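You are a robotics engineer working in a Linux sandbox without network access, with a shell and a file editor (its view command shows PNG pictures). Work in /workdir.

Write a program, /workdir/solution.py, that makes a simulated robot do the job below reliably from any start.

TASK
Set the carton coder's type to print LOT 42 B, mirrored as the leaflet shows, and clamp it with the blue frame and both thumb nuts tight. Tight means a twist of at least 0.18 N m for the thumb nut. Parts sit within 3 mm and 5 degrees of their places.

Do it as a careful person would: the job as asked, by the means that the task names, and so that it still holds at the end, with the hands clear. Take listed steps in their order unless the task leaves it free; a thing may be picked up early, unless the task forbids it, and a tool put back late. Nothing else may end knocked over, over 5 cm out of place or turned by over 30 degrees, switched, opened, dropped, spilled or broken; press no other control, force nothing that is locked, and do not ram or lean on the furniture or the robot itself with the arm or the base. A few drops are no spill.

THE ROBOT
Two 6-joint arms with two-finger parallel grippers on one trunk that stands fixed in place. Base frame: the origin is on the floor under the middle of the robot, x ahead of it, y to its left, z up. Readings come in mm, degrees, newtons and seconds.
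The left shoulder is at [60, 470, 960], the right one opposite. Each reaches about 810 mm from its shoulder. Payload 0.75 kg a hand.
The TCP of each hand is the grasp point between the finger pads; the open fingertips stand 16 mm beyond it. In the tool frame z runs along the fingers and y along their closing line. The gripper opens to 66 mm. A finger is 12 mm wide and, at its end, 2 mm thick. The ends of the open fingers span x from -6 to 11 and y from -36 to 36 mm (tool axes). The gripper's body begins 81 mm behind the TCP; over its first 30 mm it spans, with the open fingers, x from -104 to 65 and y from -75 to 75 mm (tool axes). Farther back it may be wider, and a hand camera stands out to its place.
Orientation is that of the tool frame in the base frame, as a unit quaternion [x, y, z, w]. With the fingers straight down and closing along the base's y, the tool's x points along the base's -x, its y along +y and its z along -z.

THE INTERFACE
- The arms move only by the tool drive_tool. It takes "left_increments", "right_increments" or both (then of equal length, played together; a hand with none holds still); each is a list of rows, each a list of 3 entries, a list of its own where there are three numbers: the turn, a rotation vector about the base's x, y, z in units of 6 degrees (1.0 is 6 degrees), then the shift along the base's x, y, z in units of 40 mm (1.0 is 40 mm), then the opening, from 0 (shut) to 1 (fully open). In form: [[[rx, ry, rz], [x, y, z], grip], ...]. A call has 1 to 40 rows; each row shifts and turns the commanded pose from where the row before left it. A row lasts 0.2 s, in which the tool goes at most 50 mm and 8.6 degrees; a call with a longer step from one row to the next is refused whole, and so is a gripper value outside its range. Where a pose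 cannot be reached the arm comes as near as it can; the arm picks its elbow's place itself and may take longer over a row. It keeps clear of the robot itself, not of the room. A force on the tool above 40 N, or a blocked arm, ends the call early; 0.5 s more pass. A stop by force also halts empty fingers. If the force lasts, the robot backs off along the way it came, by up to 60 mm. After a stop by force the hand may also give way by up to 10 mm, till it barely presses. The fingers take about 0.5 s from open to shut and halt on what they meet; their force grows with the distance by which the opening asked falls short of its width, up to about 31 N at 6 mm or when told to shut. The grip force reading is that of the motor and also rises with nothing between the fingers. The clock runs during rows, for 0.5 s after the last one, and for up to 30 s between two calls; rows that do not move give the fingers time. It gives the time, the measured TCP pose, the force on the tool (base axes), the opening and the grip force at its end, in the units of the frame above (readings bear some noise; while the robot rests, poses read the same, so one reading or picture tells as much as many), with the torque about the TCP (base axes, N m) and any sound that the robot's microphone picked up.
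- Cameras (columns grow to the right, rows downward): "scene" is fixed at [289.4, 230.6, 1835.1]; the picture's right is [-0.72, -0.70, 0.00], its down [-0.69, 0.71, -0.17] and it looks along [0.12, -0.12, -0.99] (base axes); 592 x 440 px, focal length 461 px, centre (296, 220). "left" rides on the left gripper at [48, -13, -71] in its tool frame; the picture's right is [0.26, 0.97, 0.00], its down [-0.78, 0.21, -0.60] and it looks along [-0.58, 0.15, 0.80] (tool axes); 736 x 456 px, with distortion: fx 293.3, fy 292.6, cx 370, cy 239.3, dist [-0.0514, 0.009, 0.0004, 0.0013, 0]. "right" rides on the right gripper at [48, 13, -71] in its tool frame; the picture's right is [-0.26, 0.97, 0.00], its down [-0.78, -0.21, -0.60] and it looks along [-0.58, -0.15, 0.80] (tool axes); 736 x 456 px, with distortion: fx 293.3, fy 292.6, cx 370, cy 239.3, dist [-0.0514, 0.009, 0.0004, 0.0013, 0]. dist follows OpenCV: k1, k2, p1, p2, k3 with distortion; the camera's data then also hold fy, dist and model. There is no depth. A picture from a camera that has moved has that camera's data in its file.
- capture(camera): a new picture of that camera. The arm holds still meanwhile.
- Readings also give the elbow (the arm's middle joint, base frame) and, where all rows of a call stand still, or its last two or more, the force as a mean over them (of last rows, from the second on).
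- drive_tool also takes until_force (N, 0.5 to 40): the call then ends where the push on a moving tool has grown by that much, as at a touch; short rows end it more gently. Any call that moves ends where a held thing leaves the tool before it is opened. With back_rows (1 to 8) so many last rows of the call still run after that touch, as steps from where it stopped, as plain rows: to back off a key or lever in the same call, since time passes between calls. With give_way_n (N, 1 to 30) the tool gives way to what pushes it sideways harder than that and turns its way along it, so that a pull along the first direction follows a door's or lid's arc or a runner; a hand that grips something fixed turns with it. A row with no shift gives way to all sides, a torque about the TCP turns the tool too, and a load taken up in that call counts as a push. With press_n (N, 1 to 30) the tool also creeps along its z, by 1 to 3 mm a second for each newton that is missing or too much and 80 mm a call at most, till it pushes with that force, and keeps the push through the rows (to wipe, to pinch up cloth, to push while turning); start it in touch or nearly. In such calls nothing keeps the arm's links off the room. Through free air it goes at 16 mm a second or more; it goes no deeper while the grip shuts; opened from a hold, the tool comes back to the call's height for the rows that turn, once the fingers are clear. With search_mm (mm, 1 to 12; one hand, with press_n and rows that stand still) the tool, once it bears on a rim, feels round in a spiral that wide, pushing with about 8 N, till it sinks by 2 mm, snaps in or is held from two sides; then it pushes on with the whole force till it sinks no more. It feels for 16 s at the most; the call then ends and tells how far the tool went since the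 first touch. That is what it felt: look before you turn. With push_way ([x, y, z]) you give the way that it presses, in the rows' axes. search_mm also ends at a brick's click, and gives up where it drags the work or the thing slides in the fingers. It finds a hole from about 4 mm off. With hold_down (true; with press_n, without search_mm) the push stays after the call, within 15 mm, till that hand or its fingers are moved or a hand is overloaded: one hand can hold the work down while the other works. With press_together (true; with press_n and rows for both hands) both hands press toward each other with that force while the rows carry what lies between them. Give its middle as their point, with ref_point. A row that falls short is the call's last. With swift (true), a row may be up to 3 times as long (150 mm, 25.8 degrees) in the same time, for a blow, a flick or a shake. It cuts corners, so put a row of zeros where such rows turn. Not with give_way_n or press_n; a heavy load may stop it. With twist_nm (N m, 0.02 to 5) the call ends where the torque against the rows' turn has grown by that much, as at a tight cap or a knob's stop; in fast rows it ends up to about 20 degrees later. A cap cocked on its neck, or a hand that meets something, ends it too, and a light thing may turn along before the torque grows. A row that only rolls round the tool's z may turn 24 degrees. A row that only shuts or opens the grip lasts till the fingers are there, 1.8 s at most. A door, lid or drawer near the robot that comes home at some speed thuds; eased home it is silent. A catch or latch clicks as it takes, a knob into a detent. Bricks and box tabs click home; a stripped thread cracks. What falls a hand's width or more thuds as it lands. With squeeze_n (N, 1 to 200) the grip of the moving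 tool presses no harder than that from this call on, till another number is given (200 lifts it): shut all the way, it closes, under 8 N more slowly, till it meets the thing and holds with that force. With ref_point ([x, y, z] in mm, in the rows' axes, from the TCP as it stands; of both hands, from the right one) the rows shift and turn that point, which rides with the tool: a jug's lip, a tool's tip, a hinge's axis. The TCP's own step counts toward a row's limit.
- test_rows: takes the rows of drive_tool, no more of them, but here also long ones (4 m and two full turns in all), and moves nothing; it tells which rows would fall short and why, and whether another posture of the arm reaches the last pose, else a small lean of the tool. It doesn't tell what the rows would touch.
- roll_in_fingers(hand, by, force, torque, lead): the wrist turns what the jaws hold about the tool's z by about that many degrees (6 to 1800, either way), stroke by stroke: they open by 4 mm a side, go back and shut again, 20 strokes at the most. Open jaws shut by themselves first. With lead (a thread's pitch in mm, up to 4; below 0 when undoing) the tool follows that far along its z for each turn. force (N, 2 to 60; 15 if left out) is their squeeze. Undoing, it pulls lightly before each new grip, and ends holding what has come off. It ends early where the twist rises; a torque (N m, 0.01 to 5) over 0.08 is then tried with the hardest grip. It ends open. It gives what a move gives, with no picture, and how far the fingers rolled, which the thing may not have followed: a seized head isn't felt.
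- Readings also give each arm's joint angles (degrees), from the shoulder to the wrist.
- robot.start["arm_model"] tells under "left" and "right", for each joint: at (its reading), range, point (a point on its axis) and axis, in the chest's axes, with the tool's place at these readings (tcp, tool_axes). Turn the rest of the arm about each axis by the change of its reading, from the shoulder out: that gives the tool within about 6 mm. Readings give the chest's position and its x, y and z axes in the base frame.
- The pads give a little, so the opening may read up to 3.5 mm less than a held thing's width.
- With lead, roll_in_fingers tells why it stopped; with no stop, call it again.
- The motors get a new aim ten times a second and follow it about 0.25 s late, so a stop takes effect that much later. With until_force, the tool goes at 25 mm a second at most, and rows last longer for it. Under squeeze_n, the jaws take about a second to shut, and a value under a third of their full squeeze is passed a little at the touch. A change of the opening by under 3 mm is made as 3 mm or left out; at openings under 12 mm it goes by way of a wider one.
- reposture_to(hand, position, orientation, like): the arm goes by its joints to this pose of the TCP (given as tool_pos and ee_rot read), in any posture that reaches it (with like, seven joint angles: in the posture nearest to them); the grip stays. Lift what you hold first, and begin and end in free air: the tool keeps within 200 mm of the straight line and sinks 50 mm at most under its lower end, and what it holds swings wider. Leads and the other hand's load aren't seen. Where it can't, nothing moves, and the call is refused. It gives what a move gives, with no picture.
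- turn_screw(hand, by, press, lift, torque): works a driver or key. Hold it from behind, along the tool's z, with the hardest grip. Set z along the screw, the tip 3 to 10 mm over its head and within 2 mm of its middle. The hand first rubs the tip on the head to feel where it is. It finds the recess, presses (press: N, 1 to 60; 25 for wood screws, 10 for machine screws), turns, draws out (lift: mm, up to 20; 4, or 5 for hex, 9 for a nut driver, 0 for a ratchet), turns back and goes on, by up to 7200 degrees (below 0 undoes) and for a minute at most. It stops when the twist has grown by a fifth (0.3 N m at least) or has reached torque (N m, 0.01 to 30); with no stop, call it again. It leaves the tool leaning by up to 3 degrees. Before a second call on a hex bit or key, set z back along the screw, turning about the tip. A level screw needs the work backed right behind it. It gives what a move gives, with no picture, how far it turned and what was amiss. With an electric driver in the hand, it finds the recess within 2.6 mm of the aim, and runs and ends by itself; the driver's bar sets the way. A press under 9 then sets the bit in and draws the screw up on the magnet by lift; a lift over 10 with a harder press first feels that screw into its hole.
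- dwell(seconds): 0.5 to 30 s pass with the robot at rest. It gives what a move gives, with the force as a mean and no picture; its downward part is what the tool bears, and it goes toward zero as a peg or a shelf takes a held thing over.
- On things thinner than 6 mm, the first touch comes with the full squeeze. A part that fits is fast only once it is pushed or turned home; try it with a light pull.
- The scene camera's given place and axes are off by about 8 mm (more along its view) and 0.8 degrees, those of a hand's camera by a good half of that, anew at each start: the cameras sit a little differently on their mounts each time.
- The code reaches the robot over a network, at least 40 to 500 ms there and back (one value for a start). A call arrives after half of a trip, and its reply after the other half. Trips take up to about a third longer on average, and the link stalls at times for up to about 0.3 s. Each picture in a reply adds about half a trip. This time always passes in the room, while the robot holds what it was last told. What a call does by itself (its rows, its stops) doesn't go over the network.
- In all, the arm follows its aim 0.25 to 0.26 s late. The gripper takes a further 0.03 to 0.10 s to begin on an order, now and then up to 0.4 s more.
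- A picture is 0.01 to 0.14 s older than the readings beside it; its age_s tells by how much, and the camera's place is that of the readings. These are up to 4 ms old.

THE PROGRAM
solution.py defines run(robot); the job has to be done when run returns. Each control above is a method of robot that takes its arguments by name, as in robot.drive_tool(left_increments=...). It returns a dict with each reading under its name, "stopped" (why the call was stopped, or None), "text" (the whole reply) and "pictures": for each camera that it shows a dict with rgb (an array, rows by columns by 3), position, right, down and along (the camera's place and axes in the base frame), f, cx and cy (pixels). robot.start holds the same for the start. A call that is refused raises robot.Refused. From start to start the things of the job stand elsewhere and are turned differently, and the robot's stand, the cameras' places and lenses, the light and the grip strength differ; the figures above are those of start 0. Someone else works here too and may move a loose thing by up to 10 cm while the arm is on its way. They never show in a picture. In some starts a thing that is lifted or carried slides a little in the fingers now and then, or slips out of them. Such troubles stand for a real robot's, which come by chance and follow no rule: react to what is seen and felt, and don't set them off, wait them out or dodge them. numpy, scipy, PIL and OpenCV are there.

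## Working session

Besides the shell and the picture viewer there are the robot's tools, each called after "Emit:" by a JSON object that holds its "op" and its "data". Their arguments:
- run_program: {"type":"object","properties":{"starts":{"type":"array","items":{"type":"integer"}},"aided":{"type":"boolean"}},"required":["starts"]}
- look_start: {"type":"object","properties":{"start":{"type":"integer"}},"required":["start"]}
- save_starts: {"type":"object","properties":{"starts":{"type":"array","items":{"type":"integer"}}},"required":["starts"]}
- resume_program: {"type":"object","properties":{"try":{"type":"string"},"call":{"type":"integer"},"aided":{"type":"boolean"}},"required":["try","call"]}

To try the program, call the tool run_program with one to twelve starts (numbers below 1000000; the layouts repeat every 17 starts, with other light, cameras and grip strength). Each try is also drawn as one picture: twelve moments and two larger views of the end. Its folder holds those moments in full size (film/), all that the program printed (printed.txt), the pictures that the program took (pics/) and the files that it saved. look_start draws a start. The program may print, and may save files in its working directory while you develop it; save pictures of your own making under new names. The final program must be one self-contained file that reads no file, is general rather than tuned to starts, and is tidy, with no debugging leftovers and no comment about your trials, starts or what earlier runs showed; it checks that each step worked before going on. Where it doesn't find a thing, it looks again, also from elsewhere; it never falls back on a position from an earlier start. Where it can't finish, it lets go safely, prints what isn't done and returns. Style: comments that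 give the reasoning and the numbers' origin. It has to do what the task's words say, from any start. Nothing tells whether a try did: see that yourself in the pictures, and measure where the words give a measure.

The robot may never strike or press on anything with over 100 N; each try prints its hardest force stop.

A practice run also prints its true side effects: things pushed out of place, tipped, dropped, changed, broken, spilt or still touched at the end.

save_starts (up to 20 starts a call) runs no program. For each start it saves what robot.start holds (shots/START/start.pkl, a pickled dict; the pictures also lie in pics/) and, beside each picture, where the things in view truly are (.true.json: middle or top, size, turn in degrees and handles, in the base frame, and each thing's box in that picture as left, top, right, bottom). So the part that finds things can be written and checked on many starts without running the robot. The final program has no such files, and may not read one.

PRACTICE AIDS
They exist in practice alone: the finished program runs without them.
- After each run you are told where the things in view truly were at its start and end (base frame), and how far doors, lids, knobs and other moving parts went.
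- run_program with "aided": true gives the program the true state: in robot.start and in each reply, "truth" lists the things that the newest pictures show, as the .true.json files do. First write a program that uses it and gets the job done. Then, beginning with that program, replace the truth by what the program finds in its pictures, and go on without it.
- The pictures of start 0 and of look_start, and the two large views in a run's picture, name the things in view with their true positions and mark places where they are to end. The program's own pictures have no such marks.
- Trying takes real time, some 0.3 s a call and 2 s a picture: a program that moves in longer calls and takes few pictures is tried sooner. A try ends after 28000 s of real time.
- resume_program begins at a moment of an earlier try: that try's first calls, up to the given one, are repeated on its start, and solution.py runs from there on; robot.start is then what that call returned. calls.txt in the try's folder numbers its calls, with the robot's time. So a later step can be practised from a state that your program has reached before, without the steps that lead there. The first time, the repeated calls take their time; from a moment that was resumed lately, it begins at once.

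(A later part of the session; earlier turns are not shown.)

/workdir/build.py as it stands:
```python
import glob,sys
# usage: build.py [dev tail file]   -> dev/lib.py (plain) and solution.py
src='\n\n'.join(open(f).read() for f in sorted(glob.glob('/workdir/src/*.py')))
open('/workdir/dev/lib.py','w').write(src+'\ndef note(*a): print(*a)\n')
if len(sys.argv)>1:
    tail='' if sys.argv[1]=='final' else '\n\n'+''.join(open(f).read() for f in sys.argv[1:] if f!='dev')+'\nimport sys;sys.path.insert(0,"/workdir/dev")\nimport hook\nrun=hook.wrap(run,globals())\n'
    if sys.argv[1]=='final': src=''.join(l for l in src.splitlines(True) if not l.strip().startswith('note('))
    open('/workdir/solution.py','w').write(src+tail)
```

View /workdir/tmp/a.png

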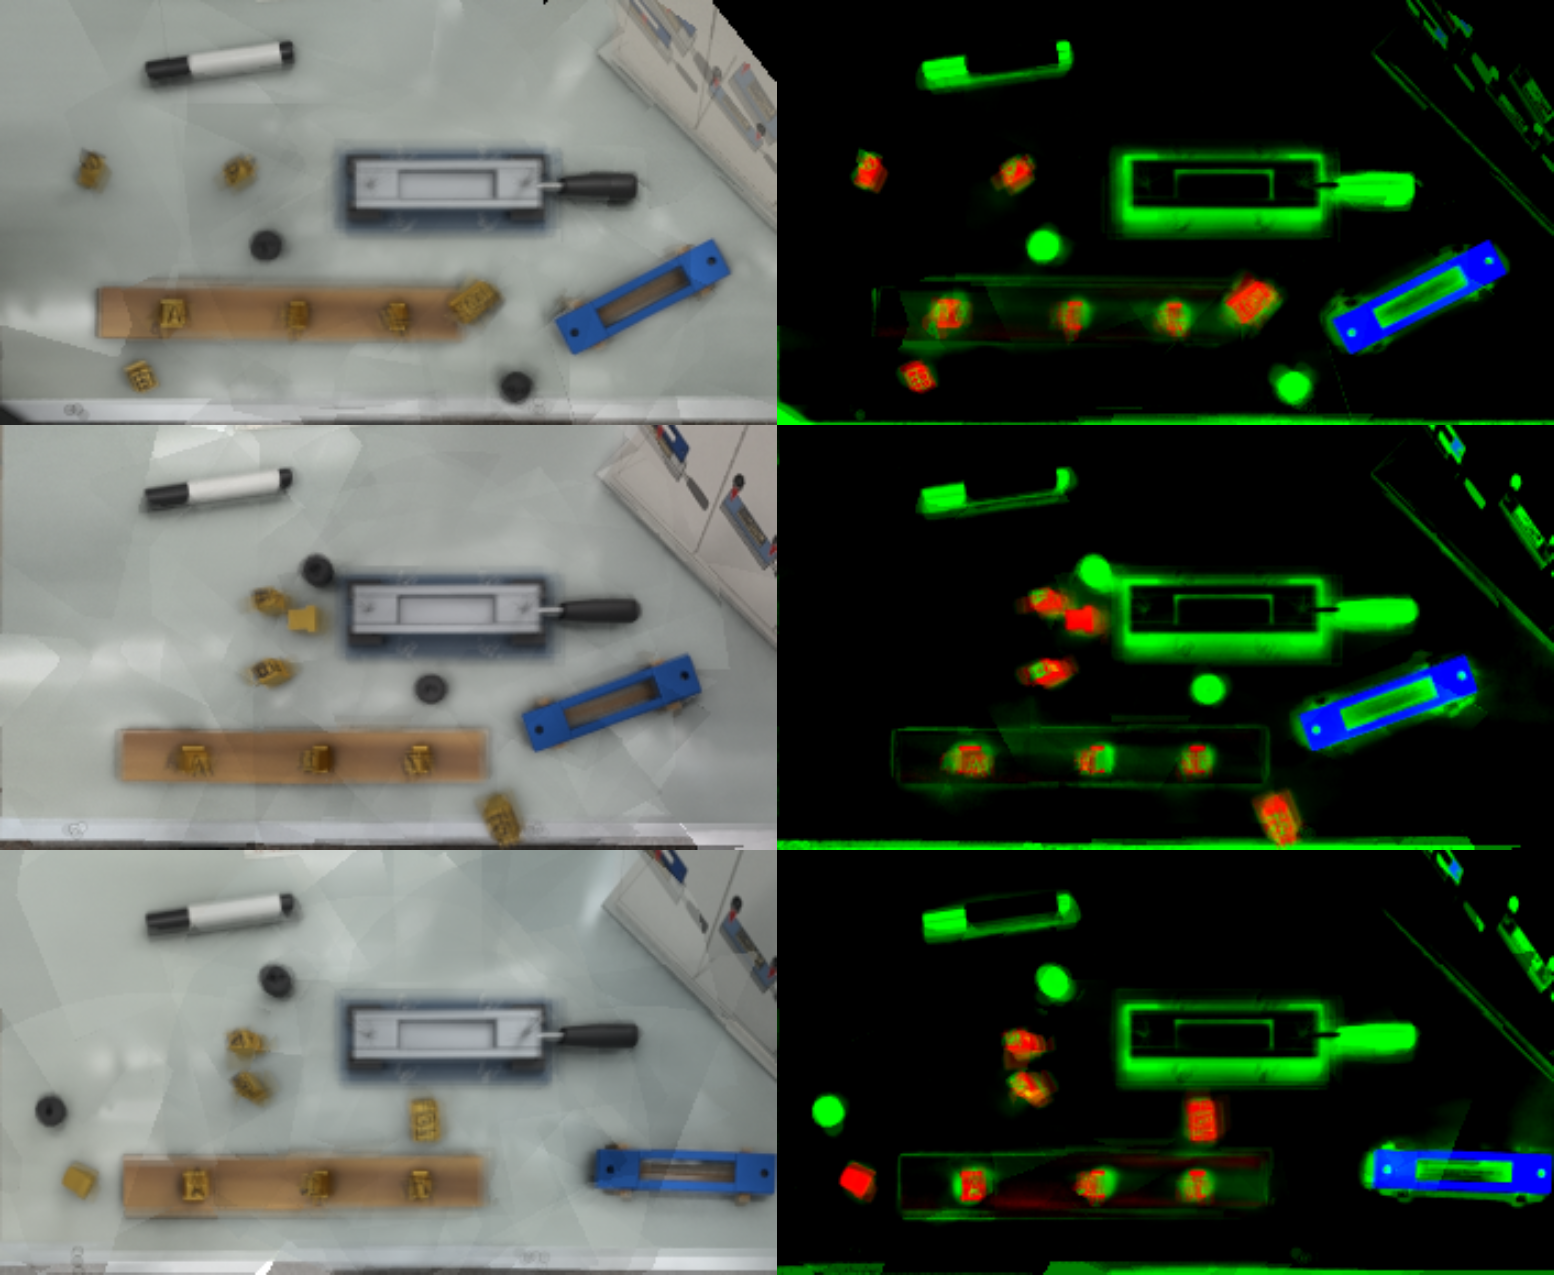

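```bash
cd /workdir && wc -l src/*.py dev/*.py build.py && cat src/a_geo.py src/b_vision.py
```

```text
   130 src/a_geo.py
   206 src/b_vision.py
   220 src/c_parts.py
   225 src/d_arm.py
   366 src/e_bench.py
    27 dev/dbg.py
    22 dev/dry.py
     5 dev/ed.py
    50 dev/hook.py
    69 dev/kin.py
  1157 dev/lib.py
    13 dev/replay.py
     8 dev/t_survey.py
     7 dev/truth.py
   100 dev/vis.py
     8 build.py
  2613 total
"""Set the carton coder's type to LOT 42 B and clamp it with the frame and both thumb nuts.

The arms are soft and their readings are some degrees off, so everything is placed by the
hand cameras: each arm is first calibrated against the type holder, each part is measured
where it lies and again in the fingers, and the last millimetre is left to the arm's give.

Units are mm, degrees, N and N m.  A pose is a 4 x 4 matrix.  Part sizes were measured on
the parts with the calibrated hand cameras; arm and gripper sizes are from the robot's data.
"""
from collections import namedtuple

import cv2
import numpy as np
from numpy.linalg import inv, norm
from scipy.optimize import least_squares
from scipy.spatial.transform import Rotation


class Trouble(Exception):
    """A step did not work; the message says what was seen or felt."""


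# ---------------------------------------------------------------- geometry

def pose(x=0.0, y=0.0, z=0.0, rx=0.0, ry=0.0, rz=0.0):
    """The pose with this position and this rotation vector."""
    m = np.eye(4)
    m[:3, :3] = cv2.Rodrigues(np.radians([float(rx), float(ry), float(rz)]))[0]
    m[:3, 3] = x, y, z
    return m


def six(m):
    """Position and rotation vector of a pose: the inverse of pose()."""
    return np.r_[m[:3, 3], np.degrees(Rotation.from_matrix(m[:3, :3]).as_rotvec())]


def apply(m, points):
    return np.asarray(points, float) @ m[:3, :3].T + m[:3, 3]


def shifted(m, by):
    """The pose (or stack of poses) moved along the base axes."""
    m = np.array(m)
    m[..., :3, 3] += by
    return m


def raised(m, by):
    return shifted(m, (0, 0, by))


def lean(m):
    """Angle between the pose's z axis and the vertical."""
    return np.degrees(np.arccos(np.clip(m[..., 2, 2], -1, 1)))


def heading(v):
    return np.degrees(np.arctan2(v[..., 1], v[..., 0]))


def unit(v):
    return v / (norm(v, axis=-1, keepdims=True) + 1e-12)


def turn_onto(a, b):
    """The shortest rotation that takes direction a to direction b."""
    a, b = unit(np.asarray(a, float)), unit(np.asarray(b, float))
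    axis = np.cross(a, b)
    return pose(0, 0, 0, *unit(axis) * np.degrees(np.arctan2(norm(axis), a @ b)))


def box(x0, x1, y0, y1, z0, z1):
    return np.array([(x, y, z) for x in (x0, x1) for y in (y0, y1) for z in (z0, z1)], float)


def circle(radius, z, x=0.0, count=24):
    a = np.arange(count) * 2 * np.pi / count
    return np.c_[x + radius * np.cos(a), radius * np.sin(a), np.full(count, float(z))]


def rectangle(half_x, half_y, z):
    return np.array([(-half_x, -half_y, z), (half_x, -half_y, z),
                     (half_x, half_y, z), (-half_x, half_y, z)], float)


# ---------------------------------------------------------------- arm kinematics
# Joints: azimuth, shoulder, elbow, forearm roll, wrist pitch, tool spin.  The lengths and
# the crank in the upper arm follow from the joint axes in robot.start["arm_model"].

SHOULDER = {"left": np.array([60.0, 470.0, 960.0]), "right": np.array([60.0, -470.0, 960.0])}
UPPER_ARM, CRANK, FOREARM, HAND = 305.85, 11.25, 300.0, 199.8


def about(axis, angles):
    """Rotation matrices about the y (1) or z (2) axis, for any array of angles."""
    a = np.radians(angles)
    i, j = (axis + 1) % 3, (axis + 2) % 3
    r = np.zeros(np.shape(a) + (3, 3))
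    r[..., axis, axis] = 1
    r[..., i, i] = r[..., j, j] = np.cos(a)
    r[..., j, i] = np.sin(a)
    r[..., i, j] = -np.sin(a)
    return r


def forward(side, q):
    """Tool pose(s) for joint angles."""
    q = np.moveaxis(np.asarray(q, float), -1, 0)
    base = about(2, q[0])
    forearm = base @ about(1, q[1] + q[2])
    tool = forearm @ about(2, q[3]) @ about(1, q[4]) @ about(2, q[5])
    m = np.zeros(tool.shape[:-2] + (4, 4))
    m[..., :3, :3], m[..., 3, 3] = tool, 1
    m[..., :3, 3] = (SHOULDER[side] + UPPER_ARM * (base @ about(1, q[1] + CRANK))[..., 2]
                     + FOREARM * forearm[..., 2] + HAND * tool[..., 2])
    return m


def inverse(side, m):
    """Joint angles (elbow up) for tool pose(s); out of reach, the elbow comes out straight."""
    w = m[..., :3, 3] - HAND * m[..., :3, 2] - SHOULDER[side]
    cosine = ((w * w).sum(-1) - UPPER_ARM ** 2 - FOREARM ** 2) / (2 * UPPER_ARM * FOREARM)
    bend = np.arccos(np.clip(cosine, -1, 1))
    upper = (np.arctan2(norm(w[..., :2], axis=-1), w[..., 2])
             - np.arctan2(FOREARM * np.sin(bend), UPPER_ARM + FOREARM * np.cos(bend)))
    q1, q2, q3 = heading(w), np.degrees(upper) - CRANK, np.degrees(bend) + CRANK
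    r = np.swapaxes(about(2, q1) @ about(1, q2 + q3), -1, -2) @ m[..., :3, :3]
    spin = np.degrees(np.arctan2(r[..., 2, 1], -r[..., 2, 0]))
    return np.stack([q1, q2, q3, heading(r[..., 2]), lean(r), spin], -1)
# ---------------------------------------------------------------- pictures and edge fitting

class Picture:
    """A picture with its lens, the camera's pose and a mask of what the fingers hide."""

    def __init__(self, data):
        self.rgb = np.asarray(data["rgb"])
        self.size = np.array(self.rgb.shape[1::-1])
        self.focal = np.array([data["f"], data.get("fy", data["f"])], float)
        self.centre = np.array([data["cx"], data["cy"]], float)
        self.dist = np.array(data.get("dist", np.zeros(5)), float)
        u, _, v = np.linalg.svd(np.array([data["right"], data["down"], data["along"]]).T)
        self.camera = pose(*data["position"])
        self.camera[:3, :3] = u @ v
        self.clear = np.ones(self.rgb.shape[:2], np.uint8)
        cv2.rectangle(self.clear, (0, 0), tuple(map(int, self.size - 1)), 0, 6)
        self.channels = {}

    def channel(self, name):
        """One number a pixel, high where the picture has the named quality."""
        if name not in self.channels:
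            r, g, b = cv2.split(cv2.GaussianBlur(self.rgb.astype(np.float32), (0, 0), 0.7))
            self.channels[name] = CHANNELS[name](r, g, b).astype(np.float32)
        return self.channels[name]

    def project(self, points):
        """Pixels of base-frame points; what is behind the camera lands far outside."""
        p = (np.asarray(points, float) - self.camera[:3, 3]) @ self.camera[:3, :3]
        depth = np.maximum(p[..., 2], 0.4 * norm(p[..., :2], axis=-1) + 1e-6)
        x, y = p[..., 0] / depth, p[..., 1] / depth
        k1, k2, p1, p2, k3 = self.dist
        r = x * x + y * y
        gain = 1 + r * (k1 + r * (k2 + r * k3))
        return self.centre + self.focal * np.stack(
            [x * gain + 2 * p1 * x * y + p2 * (r + 2 * x * x),
             y * gain + 2 * p2 * x * y + p1 * (r + 2 * y * y)], -1)

    def rays(self, pixels):
        """Base-frame directions in which these pixels look."""
        lens = np.diag([*self.focal, 1])
        lens[:2, 2] = self.centre
        flat = cv2.undistortPoints(np.array(pixels, float).reshape(-1, 1, 2), lens, self.dist)
        return unit(np.c_[flat[:, 0], np.ones(len(flat))]) @ self.camera[:3, :3].T

    def on_level(self, pixels, z):
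        """Where the pixels' rays meet the level plane at height z."""
        d = self.rays(pixels)
        return self.camera[:3, 3] + d * (z - self.camera[2, 3]) / np.minimum(d[:, 2:], -1e-3)

    def sees(self, points):
        return sample(self.clear, self.project(points), cv2.INTER_NEAREST) > 0

    def hide(self, points, margin=2):
        """Mask the convex solid with these corners."""
        hull = cv2.convexHull(self.project(points).round().astype(np.int32))
        cv2.fillConvexPoly(self.clear, hull, 0)
        cv2.polylines(self.clear, [hull], True, 0, 2 * margin)


def dark_share(r, g, b):
    """1 for black plastic, 0 for the table, which is most of a picture's brighter half."""
    level = np.maximum(np.maximum(r, g), b)
    return np.clip((0.68 - level / np.percentile(level[::4, ::4], 80)) / 0.25, 0, 1)


# The first five are linear in the colours, so that blur does not move their edges.
# The last three run from 0 to 1 and say what a pixel is made of, whatever the light.
CHANNELS = {
    "red": lambda r, g, b: r,
    "black": lambda r, g, b: -np.maximum(np.maximum(r, g), b),
    "yellow": lambda r, g, b: (r + g) / 2 - b,
    "blue": lambda r, g, b: b - r,
    "brass": lambda r, g, b: (np.clip(((g - b) / (g + 15) - 0.16) / 0.25, 0, 1)
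                              * np.clip(((g - b) / (abs(r - b) + 1) - 0.53) / 0.1, 0, 1)),
    "paint": lambda r, g, b: np.clip(((b - r) / (b + 15) - 0.4) / 0.15, 0, 1),
    "dark": dark_share,
}


def sample(image, pixels, how=cv2.INTER_LINEAR):
    """The image's values at these pixels, 0 outside it."""
    pixels = np.asarray(pixels, np.float32)
    if not pixels.size:
        return np.zeros(pixels.shape[:-1], image.dtype)
    grid = pixels.reshape(len(pixels) if pixels.ndim > 1 else 1, -1, 2)
    return cv2.remap(image, grid, None, how).reshape(pixels.shape[:-1] + image.shape[2:])


# Points on a part's edges with the edges' directions.  Seen from the camera, the named
# channel is higher to the left of an edge: inside an outline that runs anticlockwise.
Edges = namedtuple("Edges", "points ways channel")
# A fitted pose, the share of its visible edge points that were found where it puts them,
# their number, and the information matrix of its six numbers (in the part's own axes).
Fit = namedtuple("Fit", "pose share count information")


def edges_between(starts, ends, channel, step):
    starts, ends = np.asarray(starts, float), np.asarray(ends, float)
    counts = np.maximum(1, norm(ends - starts, axis=1) // step).astype(int)
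    which = np.repeat(np.arange(len(counts)), counts)
    part = (np.arange(len(which)) - (np.cumsum(counts) - counts)[which] + 0.5) / counts[which]
    span = (ends - starts)[which]
    return Edges(starts[which] + span * part[:, None], unit(span), channel)


def loop(corners, channel, step):
    return edges_between(corners, np.roll(corners, -1, 0), channel, step)


def only(edges, keep):
    return Edges(edges.points[keep], edges.ways[keep], edges.channel)


def reverse(edges):
    return Edges(edges.points, -edges.ways, edges.channel)


def faces_eye(edges, eye):
    """Whether the upright wall below each point of a level, anticlockwise rim is in view."""
    return np.cross(edges.ways, eye - edges.points)[:, 2] < 0


def with_walls(edges, eye, drop):
    """The outline of a low raised shape: its foot where a wall shows, else its rim."""
    return edges._replace(points=edges.points - np.outer(faces_eye(edges, eye), (0, 0, drop)))


def skyline(solid, eye):
    """The corners of a convex solid that make its outline, anticlockwise as the eye sees it."""
    local = (solid - eye) @ turn_onto((0, 0, 1), solid.mean(0) - eye + 1e-3)[:3, :3]
    flat = (local[:, :2] / np.maximum(local[:, 2:], 1)).astype(np.float32)
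    return solid[cv2.convexHull(flat, clockwise=True, returnPoints=False)[:, 0]]


def in_line_with(corners, eye, points):
    """Whether the points are seen within the outline with these corners."""
    inward = unit(np.cross(np.roll(corners, -1, 0) - eye, corners - eye))
    return ((points - eye) @ inward.T > -0.15).all(1)


def outline(solids, eye, channel, step):
    """The common outline of several convex solids."""
    lines = [skyline(solid, eye) for solid in solids]
    found = []
    for line in lines:
        edges = loop(line, channel, step)
        for other in lines:
            if other is not line:
                outside = edges.points + 0.5 * unit(np.cross(edges.ways, eye - edges.points))
                edges = only(edges, ~in_line_with(other, eye, outside))
        found.append(edges)
    return found


def in_picture(picture, m, edges):
    """Pixels of a part's edge points and the normals there, toward the higher side."""
    pixels = picture.project(apply(m, edges.points))
    along = unit(picture.project(apply(m, edges.points + 0.1 * edges.ways)) - pixels)
    return pixels, along[:, ::-1] * (1, -1)


def find_edges(picture, m, edges, reach):
    """Look up to `reach` pixels to both sides of each visible edge point for the real edge.

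    Returns the points, the pixels found, the normals, and whether there was any contrast.
    """
    edges = only(edges, picture.sees(apply(m, edges.points)))
    pixels, normals = in_picture(picture, m, edges)
    steps = np.arange(-reach - 1, reach + 1.01, 0.5)
    line = pixels[:, None] + normals[:, None] * steps[:, None]
    aside = normals[:, None, ::-1] * (-1, 1)
    profile = sum(sample(picture.channel(edges.channel), line + k * aside) for k in (-1, 0, 1)) / 3
    slope = (profile[:, 2:] - profile[:, :-2]) * sample(picture.clear, line[:, 1:-1], cv2.INTER_NEAREST)
    steps = steps[1:-1]
    best = np.argmax((slope * np.exp(-0.5 * (steps / reach) ** 2))[:, 1:-1], 1) + 1
    before, peak, after = (slope[np.arange(len(best)), best + k] for k in (-1, 0, 1))
    fine = np.clip(0.5 * (before - after) / np.minimum(before - 2 * peak + after, -1e-6), -1, 1)
    found = pixels + normals * (steps[best] + 0.5 * fine)[:, None]
    return edges.points, found, normals, peak > 4        # grain makes slopes of 1 to 2


def fit(model, guess, pictures, spread, reaches=(6, 3, 2)):
    """Move a part until its edges lie on those in the pictures.

    `model(eye)` gives the part's edges as seen from a place in its own frame.  `spread` is
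    how far (3 mm and 3 degree values, own axes) the part is likely to be from the guess.
    """
    m, prior = guess, np.diag(1 / np.square(np.asarray(spread, float)))
    for reach in reaches:
        marks = [(picture, *find_edges(picture, m, edges, reach)) for picture in pictures
                 for edges in model(apply(inv(m), picture.camera[:3, 3]))]
        for _ in range(4):
            misses, slopes, contrast = [], [], []
            for picture, points, found, normals, seen in marks:
                pixels = picture.project(apply(m, points + 0.1 * np.eye(4, 3)[:, None]))
                pull = ((pixels[:3] - pixels[3]) * normals).sum(2).T / 0.1
                slopes.append(np.c_[pull, np.radians(np.cross(points, pull))])
                misses.append(((found - pixels[3]) * normals).sum(1))
                contrast.append(seen)
            misses, slopes, contrast = map(np.concatenate, (misses, slopes, contrast))
            weights = contrast / (1 + (misses / (0.25 * reach)) ** 2)    # strays count little
            information = slopes.T * weights @ slopes
            m = m @ pose(*np.linalg.solve(
                information + prior, slopes.T * weights @ misses - prior @ six(inv(guess) @ m)))
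    good = contrast & (abs(misses) < 1)
    return Fit(m, good.sum() / max(len(good), 1), int(good.sum()), information)
```

```bash
cd /workdir && cat src/c_parts.py
```

```text
# ---------------------------------------------------------------- the holder and the parts
# Holder frame: origin on the table under the pocket's middle, x toward the handle, z up.

RIM, FLOOR, POCKET_END = 22.2, 14.4, 43.1        # top of the holder; its pocket
STUD_X, STUD_TOP = 70.3, 40.0
FRAME_THICKNESS = 6.0
FOOT, SHOULDER_Z, FACE_Z = 8.0, 25.0, 27.0       # a block's flange, body and raised type


def holder_edges(eye):
    """In red light the blue nest is dark, and the table and the aluminium on it are bright."""
    return [reverse(with_walls(loop(rectangle(101.85, 39.95, 4), "red", 5), eye, 4)),
            loop(rectangle(83, 21.07, RIM), "red", 4)]


def pocket_edges(eye):
    """The holder's edges and, for close views that miss its ends, the pocket's dark bevel."""
    return holder_edges(eye) + [reverse(loop(rectangle(44.1, 13.4, RIM), "red", 3))]


def ring(x, half_x, half_y):
    return circle(1, 0, count=14)[:, :2] * (half_x, half_y) + (x, 0)


# Each block's length and the outline of its type, mirrored as it is seen from above:
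# anticlockwise, holes clockwise.  In these axes a block stands as the leaflet shows it.
TYPE = {
    "LOT": (36.4, [[(-16.5, 7), (-16.5, 4.7), (-12.8, 4.7), (-12.8, -7), (-10.4, -7),
                    (-10.4, 4.7), (-6.7, 4.7), (-6.7, 7)],
                   ring(0.35, 6.1, 7.4), ring(0.35, 3.55, 5.2)[::-1],
                   [(7.6, -7), (16.5, -7), (16.5, 7), (13.9, 7), (13.9, -4.8), (7.6, -4.8)]]),
    "4": (16.0, [[(-3.9, 7.1), (-3.9, -2.1), (-6.2, -2.1), (-6.2, -4.2), (-3.9, -4.2),
                  (-3.9, -7.1), (-1.1, -7.1), (-1.1, -4.2), (6.2, -4.2), (6.2, -2), (-0.4, 7.1)],
                 [(-1.1, 4.2), (3.4, -2.1), (-1.1, -2.1)]]),
    "2": (14.6, [[(-5.8, -7.1), (5.8, -7.1), (5.8, -5.2), (3.5, -2.4), (-1.8, 1.5), (-2.5, 3.5),
                  (-1.2, 4.9), (1, 4.9), (2.3, 3.1), (5.5, 3.4), (4.3, 5.9), (1.5, 7.1), (-2, 7.1),
                  (-4.8, 5.8), (-5.7, 3.2), (-4.5, 0.4), (1.8, -4.9), (-5.8, -4.9)]]),
    "B": (17.6, [[(6.2, 7.1), (-1.5, 7.1), (-4, 6.3), (-5.3, 4.6), (-5.3, 2.4), (-3.5, 0.5),
                  (-5.5, -1), (-6.2, -3.2), (-5.3, -5.6), (-2.5, -7.1), (6.2, -7.1)],
                 [(3.4, 1.4), (-1, 1.4), (-2.3, 2.3), (-2.3, 3.9), (-1, 4.9), (3.4, 4.9)],
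                 [(3.4, -4.9), (-1.5, -4.9), (-3.2, -3.7), (-3.2, -2.1), (-1.5, -0.9), (3.4, -0.9)]]),
    "7": (13.0, [[(5, 7), (-5, 7), (-5, 4.8), (-1.2, -1.5), (-0.2, -7), (2.6, -7), (1.5, -1.5),
                  (-2.3, 4.7), (5, 4.7)]]),
    "1": (12.0, [[(-4.5, -7), (4.5, -7), (4.5, -4.9), (1, -4.9), (1, 4.6), (4.3, 2.5), (4.3, 4.7),
                  (1, 7), (-1.4, 7), (-1.4, -4.9), (-4.5, -4.9)]]),
    "A": (19.0, [[(-7, -7), (-4.2, -7), (-2.9, -3.4), (2.9, -3.4), (4.2, -7), (7, -7), (1.7, 7),
                  (-1.7, 7)], [(-2.1, -1.2), (0, 4.8), (2.1, -1.2)]]),
}
ROW = ("LOT", "4", "2", "B")         # the leaflet's order, from the handle end on

DOWN = pose(ry=180)
PAD = np.array([3.0, 0.0, 13.0])     # tool point midway across the pads, 3 mm from their tips


def grip_at(point, azimuth, tilt):
    """Tool pose that pinches at a point.  The jaws close level, across the azimuth.

    At a positive tilt the fingers point along the azimuth and the camera is on top.
    """
    return pose(*point, rz=azimuth + 180) @ DOWN @ pose(ry=tilt) @ pose(*-PAD)


class Kind:
    """What one sort of part looks like, how it can rest and where it can be gripped."""

    def __init__(self, name, solids, rests, grips):
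        self.name, self.solids = name, solids
        self.corners = np.vstack(solids)
        self.middle = (self.corners.min(0) + self.corners.max(0)) / 2
        self.rests = [self.set_down(rest) for rest in rests]
        self.grips = np.array([grip for grip, _ in grips])
        self.widths = np.array([width for _, width in grips])

    def set_down(self, m):
        """The pose moved so that the part rests on z = 0 with its middle over the origin."""
        return shifted(m, -np.r_[apply(m, self.middle)[:2], apply(m, self.corners)[:, 2].min()])

    def gaps(self, eye):
        """Sets of outlines within which the part does not show its own colour."""
        return []


class Block(Kind):
    stuff = "brass"

    def __init__(self, name):
        self.length, strokes = TYPE[name]
        half = self.length / 2
        self.strokes = [np.c_[np.array(s, float), np.full(len(s), FACE_Z)] for s in strokes]
        self.face = edges_between(np.vstack(self.strokes),
                                  np.vstack([np.roll(s, -1, 0) for s in self.strokes]), "yellow", 1.3)
        # On a flank, the 3 mm of flange prop the foot up by 10 degrees.
        rests = [pose(), pose(ry=90), pose(ry=-90), pose(rx=100), pose(rx=-100), pose(rx=180)]
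        grips = [(grip_at((-1 * (azimuth % 180 == 0), 0, 16.5), azimuth, tilt), self.length if azimuth % 180 else 18)
                 for azimuth in (0, 90, 180, 270) for tilt in np.arange(-135, 136, 7.5)]
        super().__init__(name, [box(-half, half, -12, 12, 0, FOOT),
                                box(-half, half, -9, 9, FOOT, SHOULDER_Z)], rests, grips)

    def gaps(self, eye):
        if eye[2] < FACE_Z:
            return []
        return [[s - (0, 0, drop) for s in self.strokes] for drop in (0, 1, 2)]

    def edges(self, eye):
        found = outline(self.solids, eye, "yellow", 1.5)
        if unit(eye - (0, 0, FACE_Z))[2] > 0.3:
            found.append(reverse(with_walls(self.face, eye, FACE_Z - SHOULDER_Z)))
        return found


class Nut(Kind):
    stuff = "dark"

    def __init__(self):
        head = np.r_[circle(12.8, 14), circle(12.8, 24)]
        stem = np.r_[circle(7, 0), circle(7, 14)]
        grips = [(grip_at((0, 0, 18), azimuth, tilt), 26)
                 for azimuth in range(0, 360, 15) for tilt in np.arange(-135, 136, 7.5)]
        # On its side it rests on the rims of head and stem, which slope by 22.5 degrees.
        super().__init__("nut", [head, stem], [pose(), pose(ry=67.5), pose(ry=180)], grips)

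    def edges(self, eye):
        return outline(self.solids, eye, "black", 1.5)


class Frame(Kind):
    stuff = "paint"

    def __init__(self):
        self.openings = [rectangle(44.5, 10, FRAME_THICKNESS)] + [
            circle(3.85, FRAME_THICKNESS, x) for x in (-STUD_X, STUD_X)]
        grips = [(grip_at((x, 0, 2), azimuth, tilt), 36) for x in (0, -25, 25)
                 for azimuth in (0, 180) for tilt in np.arange(-52.5, 53, 7.5)]
        super().__init__("frame", [box(-80.3, 80.3, -18, 18, 0, FRAME_THICKNESS)], [pose()], grips)

    def gaps(self, eye):
        return [self.openings]

    def edges(self, eye):
        """The walls are in shade, so where one shows only its foot gives a sure edge."""
        outer = loop(rectangle(80.3, 17.95, FRAME_THICKNESS), "blue", 3)
        rims = [outer] + [reverse(loop(opening, "blue", 3)) for opening in self.openings]
        foot = with_walls(only(outer, faces_eye(outer, eye)), eye, FRAME_THICKNESS)
        return ([only(rim, ~faces_eye(rim, eye)) for rim in rims]
                + [reverse(foot)._replace(channel="red")])


BLOCKS = {name: Block(name) for name in TYPE}
NUT, FRAME = Nut(), Frame()


def likeness(kind, m, picture, slack):
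    """How well the part's colour covers its shape (-1 to 1), and the pixel where it does best.

    The shape is drawn at pose m and slid over the picture by up to `slack` mm.
    """
    middle = apply(m, kind.middle)
    scale = picture.focal[0] / norm(middle - picture.camera[:3, 3])
    border, play = int(2 * scale) + 1, int(slack * scale)
    pixels = [picture.project(apply(m, solid)) for solid in kind.solids]
    origin = np.floor(np.vstack(pixels).min(0)) - border
    size = np.ceil(np.vstack(pixels).max(0) + border - origin).astype(int) + 1
    shape = np.zeros(size[::-1], np.uint8)
    for corners in pixels:
        cv2.fillConvexPoly(shape, cv2.convexHull(np.int32((corners - origin) * 16)), 1, shift=4)
    around = cv2.dilate(shape, np.ones((2 * border + 1,) * 2, np.uint8))
    for loops in kind.gaps(apply(inv(m), picture.camera[:3, 3])):
        cv2.fillPoly(shape, [np.int32((picture.project(apply(m, c)) - origin) * 16) for c in loops],
                     0, shift=4)
    window = np.c_[np.eye(2), play - origin], tuple(map(int, size + 2 * play))
    seen = ((2 * cv2.warpAffine(picture.channel(kind.stuff), *window) - 1)
            * cv2.warpAffine(picture.clear, *window))
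    scores = cv2.matchTemplate(seen, (2 * np.float32(shape) - 1) * around, cv2.TM_CCORR)
    _, best, _, where = cv2.minMaxLoc(scores)
    return best / around.sum(), picture.project(middle) + where - play


def meeting_point(pictures, pixels, near):
    """The point closest to the pixels' rays; `near` settles what they leave open."""
    a, b = 0.01 * np.eye(3), 0.01 * near
    for picture, pixel in zip(pictures, pixels):
        d = picture.rays(pixel)
        across = np.eye(3) - d.T @ d
        a, b = a + across, b + across @ picture.camera[:3, 3]
    return np.linalg.solve(a, b)


class Part:
    """A part as last seen; the score (up to 1) tells how well it matched the pictures."""

    def __init__(self, kind, m, score):
        self.kind, self.pose, self.score = kind, m, score

    @property
    def middle(self):
        return apply(self.pose, self.kind.middle)


def recognise(kinds, spot, pictures, slack=12):
    """Which part lies at a spot on the table, and how: try each way of resting at each heading."""
    guesses = []
    for kind in kinds:
        for rest in kind.rests:
            tries = []
            round_ = kind is NUT and abs(rest[2, 2]) > 0.9
            for yaw in [0] if round_ else range(0, 360, 4 if kind is FRAME else 12):
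                m = pose(*spot, rz=yaw) @ rest
                scores, pixels = zip(*(likeness(kind, m, picture, slack) for picture in pictures))
                middle = apply(m, kind.middle)
                tries.append(Part(kind, shifted(m, meeting_point(pictures, pixels, middle) - middle),
                                  np.mean(scores)))
            guesses += sorted(tries, key=lambda part: -part.score)[:3]
    guesses = sorted(guesses, key=lambda part: -part.score)[:10]
    for part in guesses:
        for _ in range(2):      # twice, as a part that leans on something is 15 degrees off a rest
            found = fit(part.kind.edges, part.pose, pictures, (3, 3, 3, 4, 4, 6), (4, 2))
            part.pose = found.pose
        cover = np.mean([likeness(part.kind, part.pose, picture, 1)[0] for picture in pictures])
        part.score = (found.share + cover) / 2
    return max(guesses, key=lambda part: part.score)
```

```bash
cd /workdir && cat src/d_arm.py
```

```text
# ---------------------------------------------------------------- one arm and its camera

FULL_OPENING = 66.0
# Corners of the finger on the tool's +y side, with its pad at y = 0.
FINGER = np.array([(8, 0, 15), (-2, 0, 15), (8.5, 1.9, 15), (20, 27.6, -43), (-30, 8, -64),
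                   (22, 8, -64), (29, 60, -46), (-30, 60, -70)], float)
FINGER_EDGES = edges_between([(14.21, 14.74, -14), (7, -0.1, 14.9), (-1.3, -0.2, 14)],
                             [(8.48, 1.89, 15), (-1, -0.21, 14.54), (-15.74, 3.89, -25)], "black", 1.5)


def on_finger(points, opening, sign):
    return (points + (0, opening / 2, 0)) * (1, sign, 1)


def step_sizes(tools):
    """Shifts and turns from each pose of a sequence to the next."""
    turns = Rotation.from_matrix(tools[1:, :3, :3] @ np.swapaxes(tools[:-1, :3, :3], 1, 2))
    return np.diff(tools[:, :3, 3], axis=0), np.degrees(turns.as_rotvec())


def between(a, b, count=12):
    """Poses on the straight way from a to b."""
    step = six(inv(a) @ b)
    return np.array([a @ pose(*step * t) for t in np.linspace(0, 1, count)])


class Arm:
    """Moves one arm in true poses: its readings corrected by the calibrated joint offsets.

    Each joint comes to rest behind its command by a sag plus or minus its friction,
    according to the way it last turned.  Both are learnt from every free move (a small
    Kalman filter a joint) and added to the commands.
    """

    def __init__(self, robot, side):
        self.robot, self.side = robot, side
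        self.offsets = np.zeros(6)
        self.read(robot.start)
        self.mount = inv(self.tool) @ Picture(robot.start["pictures"][side]).camera
        self.lag = np.c_[[0, -0.9, 0, 0, -0.1, 0], [0.2, 0.8, 0.4, 0.3, 0.3, 0.4]]
        self.lag_doubt = np.tile(np.diag([0.5, 0.2]) ** 2, (6, 1, 1))
        self.aim = None              # the command, as joint angles; None while it isn't known
        self.grip = 1.0
        self.held = self.hold = None     # the part in the fingers and its pose in the tool frame
        self.parked = False
        self.finger_mount = self.window = None      # set by measure_mount

    def read(self, reply):
        signs = (-1, 1, 1, -1, 1, -1) if self.side == "left" else 1
        angles = np.delete(reply[self.side + "_joint angles"], 2) * signs
        m = forward(self.side, angles)
        m[:3, 3] = reply[self.side + "_tool_pos"]       # ten times finer than the angles
        self.reading = inverse(self.side, m)
        self.opening = reply[self.side + "_grip_width"]

    @property
    def joints(self):
        return self.reading + self.offsets

    @property
    def tool(self):
        return forward(self.side, self.joints)

    # ---- moving

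    def command(self, m):
        """Set the command outright (drive_tool only adds to it), so that it is known."""
        self.read(self.robot.reposture_to(hand=self.side, position=m[:3, 3].tolist(),
                                          orientation=Rotation.from_matrix(m[:3, :3]).as_quat().tolist()))
        self.aim = inverse(self.side, m)

    def send(self, aims):
        """Play joint commands as rows.  False if the robot ended the call early."""
        chain = [self.aim]
        for aim in aims:
            shift, turn = step_sizes(forward(self.side, [chain[-1], aim]))
            pieces = 1 + int(max(norm(shift) / 47, norm(turn) / 8.1))    # a row: 50 mm, 8.6 degrees
            chain += list(np.linspace(chain[-1], aim, pieces + 1)[1:])
        rows = [[(turn / 6).tolist(), (shift / 40).tolist(), self.grip]
                for shift, turn in zip(*step_sizes(forward(self.side, chain)))]
        for first in range(0, len(rows), 40):
            reply = self.robot.drive_tool(**{self.side + "_increments": rows[first:first + 40]})
            self.read(reply)
            if reply["stopped"]:
                self.aim = self.reading + self.lag[:, 0]
                return False
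        self.aim = chain[-1]
        return True

    def follow(self, path, pace=1.0, free=True):
        """Go along a dense path of true joint angles; `free` if it ends touching nothing."""
        self.parked = False
        shifts, turns = step_sizes(forward(self.side, path))
        rows = np.r_[0, np.cumsum(np.maximum(norm(shifts, axis=1) / 42, norm(turns, axis=1) / 7.6))] / pace
        # Easing out makes the joints stop alike each time, which the learnt lag relies on.
        steps = [0.4] + [1] * int(np.ceil(rows[-1] - 1.3)) + [0.6, 0.24, 0.06, 0]
        sag, friction = self.lag.T
        side = np.clip((self.aim - self.reading - sag) / friction, -1, 1)
        aims, before = [], path[0]
        for mark in np.cumsum(steps) / sum(steps) * rows[-1]:
            q = np.array([np.interp(mark, rows, column) for column in path.T])
            side = np.clip(side + (q - before) / 0.1, -1, 1)
            aims.append(q - self.offsets + sag + friction * side)
            before = q
        done = self.send(aims)
        self.lag_doubt[:, 0, 0] += min(0.03 * rows[-1] * pace + 0.05, 0.4) ** 2   # sag goes with posture
        if done and free:
            h = np.c_[np.ones(6), side]
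            doubt = np.einsum("jab,jb->ja", self.lag_doubt, h)
            gain = doubt / ((doubt * h).sum(1) + 0.12 ** 2)[:, None]
            self.lag += gain * (path[-1] - self.joints).clip(-1.5, 1.5)[:, None]
            self.lag[:, 1] = self.lag[:, 1].clip(0.1, 1.5)
            self.lag_doubt -= gain[:, :, None] * doubt[:, None]
        return done

    def line(self, target, pace=0.4, free=True):
        return self.follow(inverse(self.side, between(self.tool, target)), pace, free)

    def miss(self, target):
        """How far the pads are from where the target pose has them."""
        return apply(self.tool, PAD) - apply(target, PAD)

    def settle(self, target, within=1.2):
        """Close in on a pose.  The robot rounds its command to about 1 mm, so that is the limit."""
        for _ in range(4):
            if norm(self.miss(target) * (1, 1, 0.7)) < within:
                break
            self.line(target)

    def set_opening(self, opening):
        self.grip = min(opening / FULL_OPENING, 1.0)
        self.send([self.aim] * 2)

    # ---- seeing

    def look(self):
        """A new picture, with the fingers masked and the camera at its calibrated place."""
        picture = Picture(self.robot.capture(camera=self.side)["pictures"][self.side])
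        picture.camera = self.mount
        for sign in (-1, 1):
            picture.hide(on_finger(FINGER, self.opening, sign))
        picture.arm, picture.reading = self, self.reading
        picture.camera = self.tool @ self.mount
        return picture

    def measure_mount(self):
        """Find where the camera sits on the hand from the outline of the open fingers."""
        def fingers(_):
            return [Edges(on_finger(FINGER_EDGES.points, self.opening, sign),
                          FINGER_EDGES.ways * (sign, 1, sign), "black") for sign in (-1, 1)]

        picture = Picture(self.robot.capture(camera=self.side)["pictures"][self.side])
        picture.camera = self.mount
        found = max((fit(fingers, pose(*start), [picture], (6, 6, 6, 0.3, 0.3, 0.3), (16, 8, 4, 2))
                     for start in box(-3, 3, -3, 3, -3, 3)), key=lambda f: f.count)
        if found.share < 0.6:
            return False
        self.mount = self.finger_mount = inv(found.pose) @ self.mount
        self.window = picture            # what the camera can see, in the tool frame
        picture.camera = self.mount
        for sign in (-1, 1):
            picture.hide(on_finger(FINGER, FULL_OPENING, sign))
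        return True

    def would_see(self, tools, points):
        """For each tool pose, which of the points the camera would have in view."""
        return self.window.sees((points - tools[:, None, :3, 3]) @ tools[:, :3, :3])


# ---------------------------------------------------------------- reach and room

def lattice(xs, ys, zs, radius):
    return [(x, y, z, radius) for x in xs for y in ys for z in zs]


# The hand as balls (x, y, z, radius) in the tool frame.  One finger, as FINGER:
FINGER_BALLS = np.array(
    lattice((-2, 3, 8), [1], [15], 1) + lattice((-3, 3, 8), [2.7], [8], 2.4)
    + lattice((-5, 1, 7), [5], [-1], 4) + lattice((-6, 7), [8.5], [-13], 6.5)
    + lattice((-9, 8), [13], [-28], 9) + lattice((-12, 10), [19], [-46], 13)
    + lattice((-14, 12), [25], [-68], 18))
# The slide rail, the camera, the box on the other side of the hand, the motor and the wrist:
HAND_BALLS = np.array(
    lattice((-25, 25), (-57, -19, 19, 57), [-98], 24) + lattice([50], (-14, 14), [-84], 24)
    + lattice((-72, -98), (-17, 17), [-126], 25) + lattice([0], [0], (-150, -200), 50))

Obstacle = namedtuple("Obstacle", "into half")      # a box: base-to-box transform, half sizes


def obstacle(m, corners):
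    low, high = corners.min(0), corners.max(0)
    return Obstacle(inv(m @ pose(*(low + high) / 2)), (high - low) / 2)


def distance(points, obstacles):
    """From each point to the nearest obstacle; below zero inside one."""
    flat = np.reshape(points, (-1, 3))
    nearest = np.full(len(flat), np.inf)
    for into, half in obstacles:
        x, y, z = (abs(apply(into, flat)) - half).T
        outside = np.sqrt(x.clip(0) ** 2 + y.clip(0) ** 2 + z.clip(0) ** 2)
        nearest = np.minimum(nearest, outside + np.maximum(np.maximum(x, y), z).clip(None, 0))
    return nearest.reshape(np.shape(points)[:-1])


def clearance(tools, opening, obstacles, load=()):
    """For each tool pose, the least gap between the obstacles and the hand with its load."""
    balls = np.vstack([(FINGER_BALLS + (0, opening / 2, 0, 0)) * (1, sign, 1, 1) for sign in (-1, 1)]
                      + [HAND_BALLS] + [(*corner, 0) for corner in load])
    centres = balls[:, :3] @ np.swapaxes(tools[:, :3, :3], 1, 2) + tools[:, None, :3, 3]
    return (distance(centres, obstacles) - balls[:, 3]).min(1, initial=np.inf)


# The joints' ranges less 3 to 5 degrees for their lag.  The elbow (straight at 11 degrees)
# and the wrist (straight at 0) are kept bent, as the arm loses a direction there.
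JOINT_LOW = np.array([-170, -100, 27, -170, 10, -171])
JOINT_HIGH = np.array([170, 67, 170, 170, 122, 171])
JOINT_EASE = np.array([10, 5, 18, 10, 12, 10])


def strain(arm, tools):
    """0 for poses that the arm takes with ease, 1 a joint at its limit, infinite beyond."""
    q = inverse(arm.side, tools) - arm.offsets
    room = np.minimum(q - JOINT_LOW, JOINT_HIGH - q) / JOINT_EASE
    return np.where((room > 0).all(-1), ((1 - room).clip(0) ** 2).sum(-1), np.inf)
```

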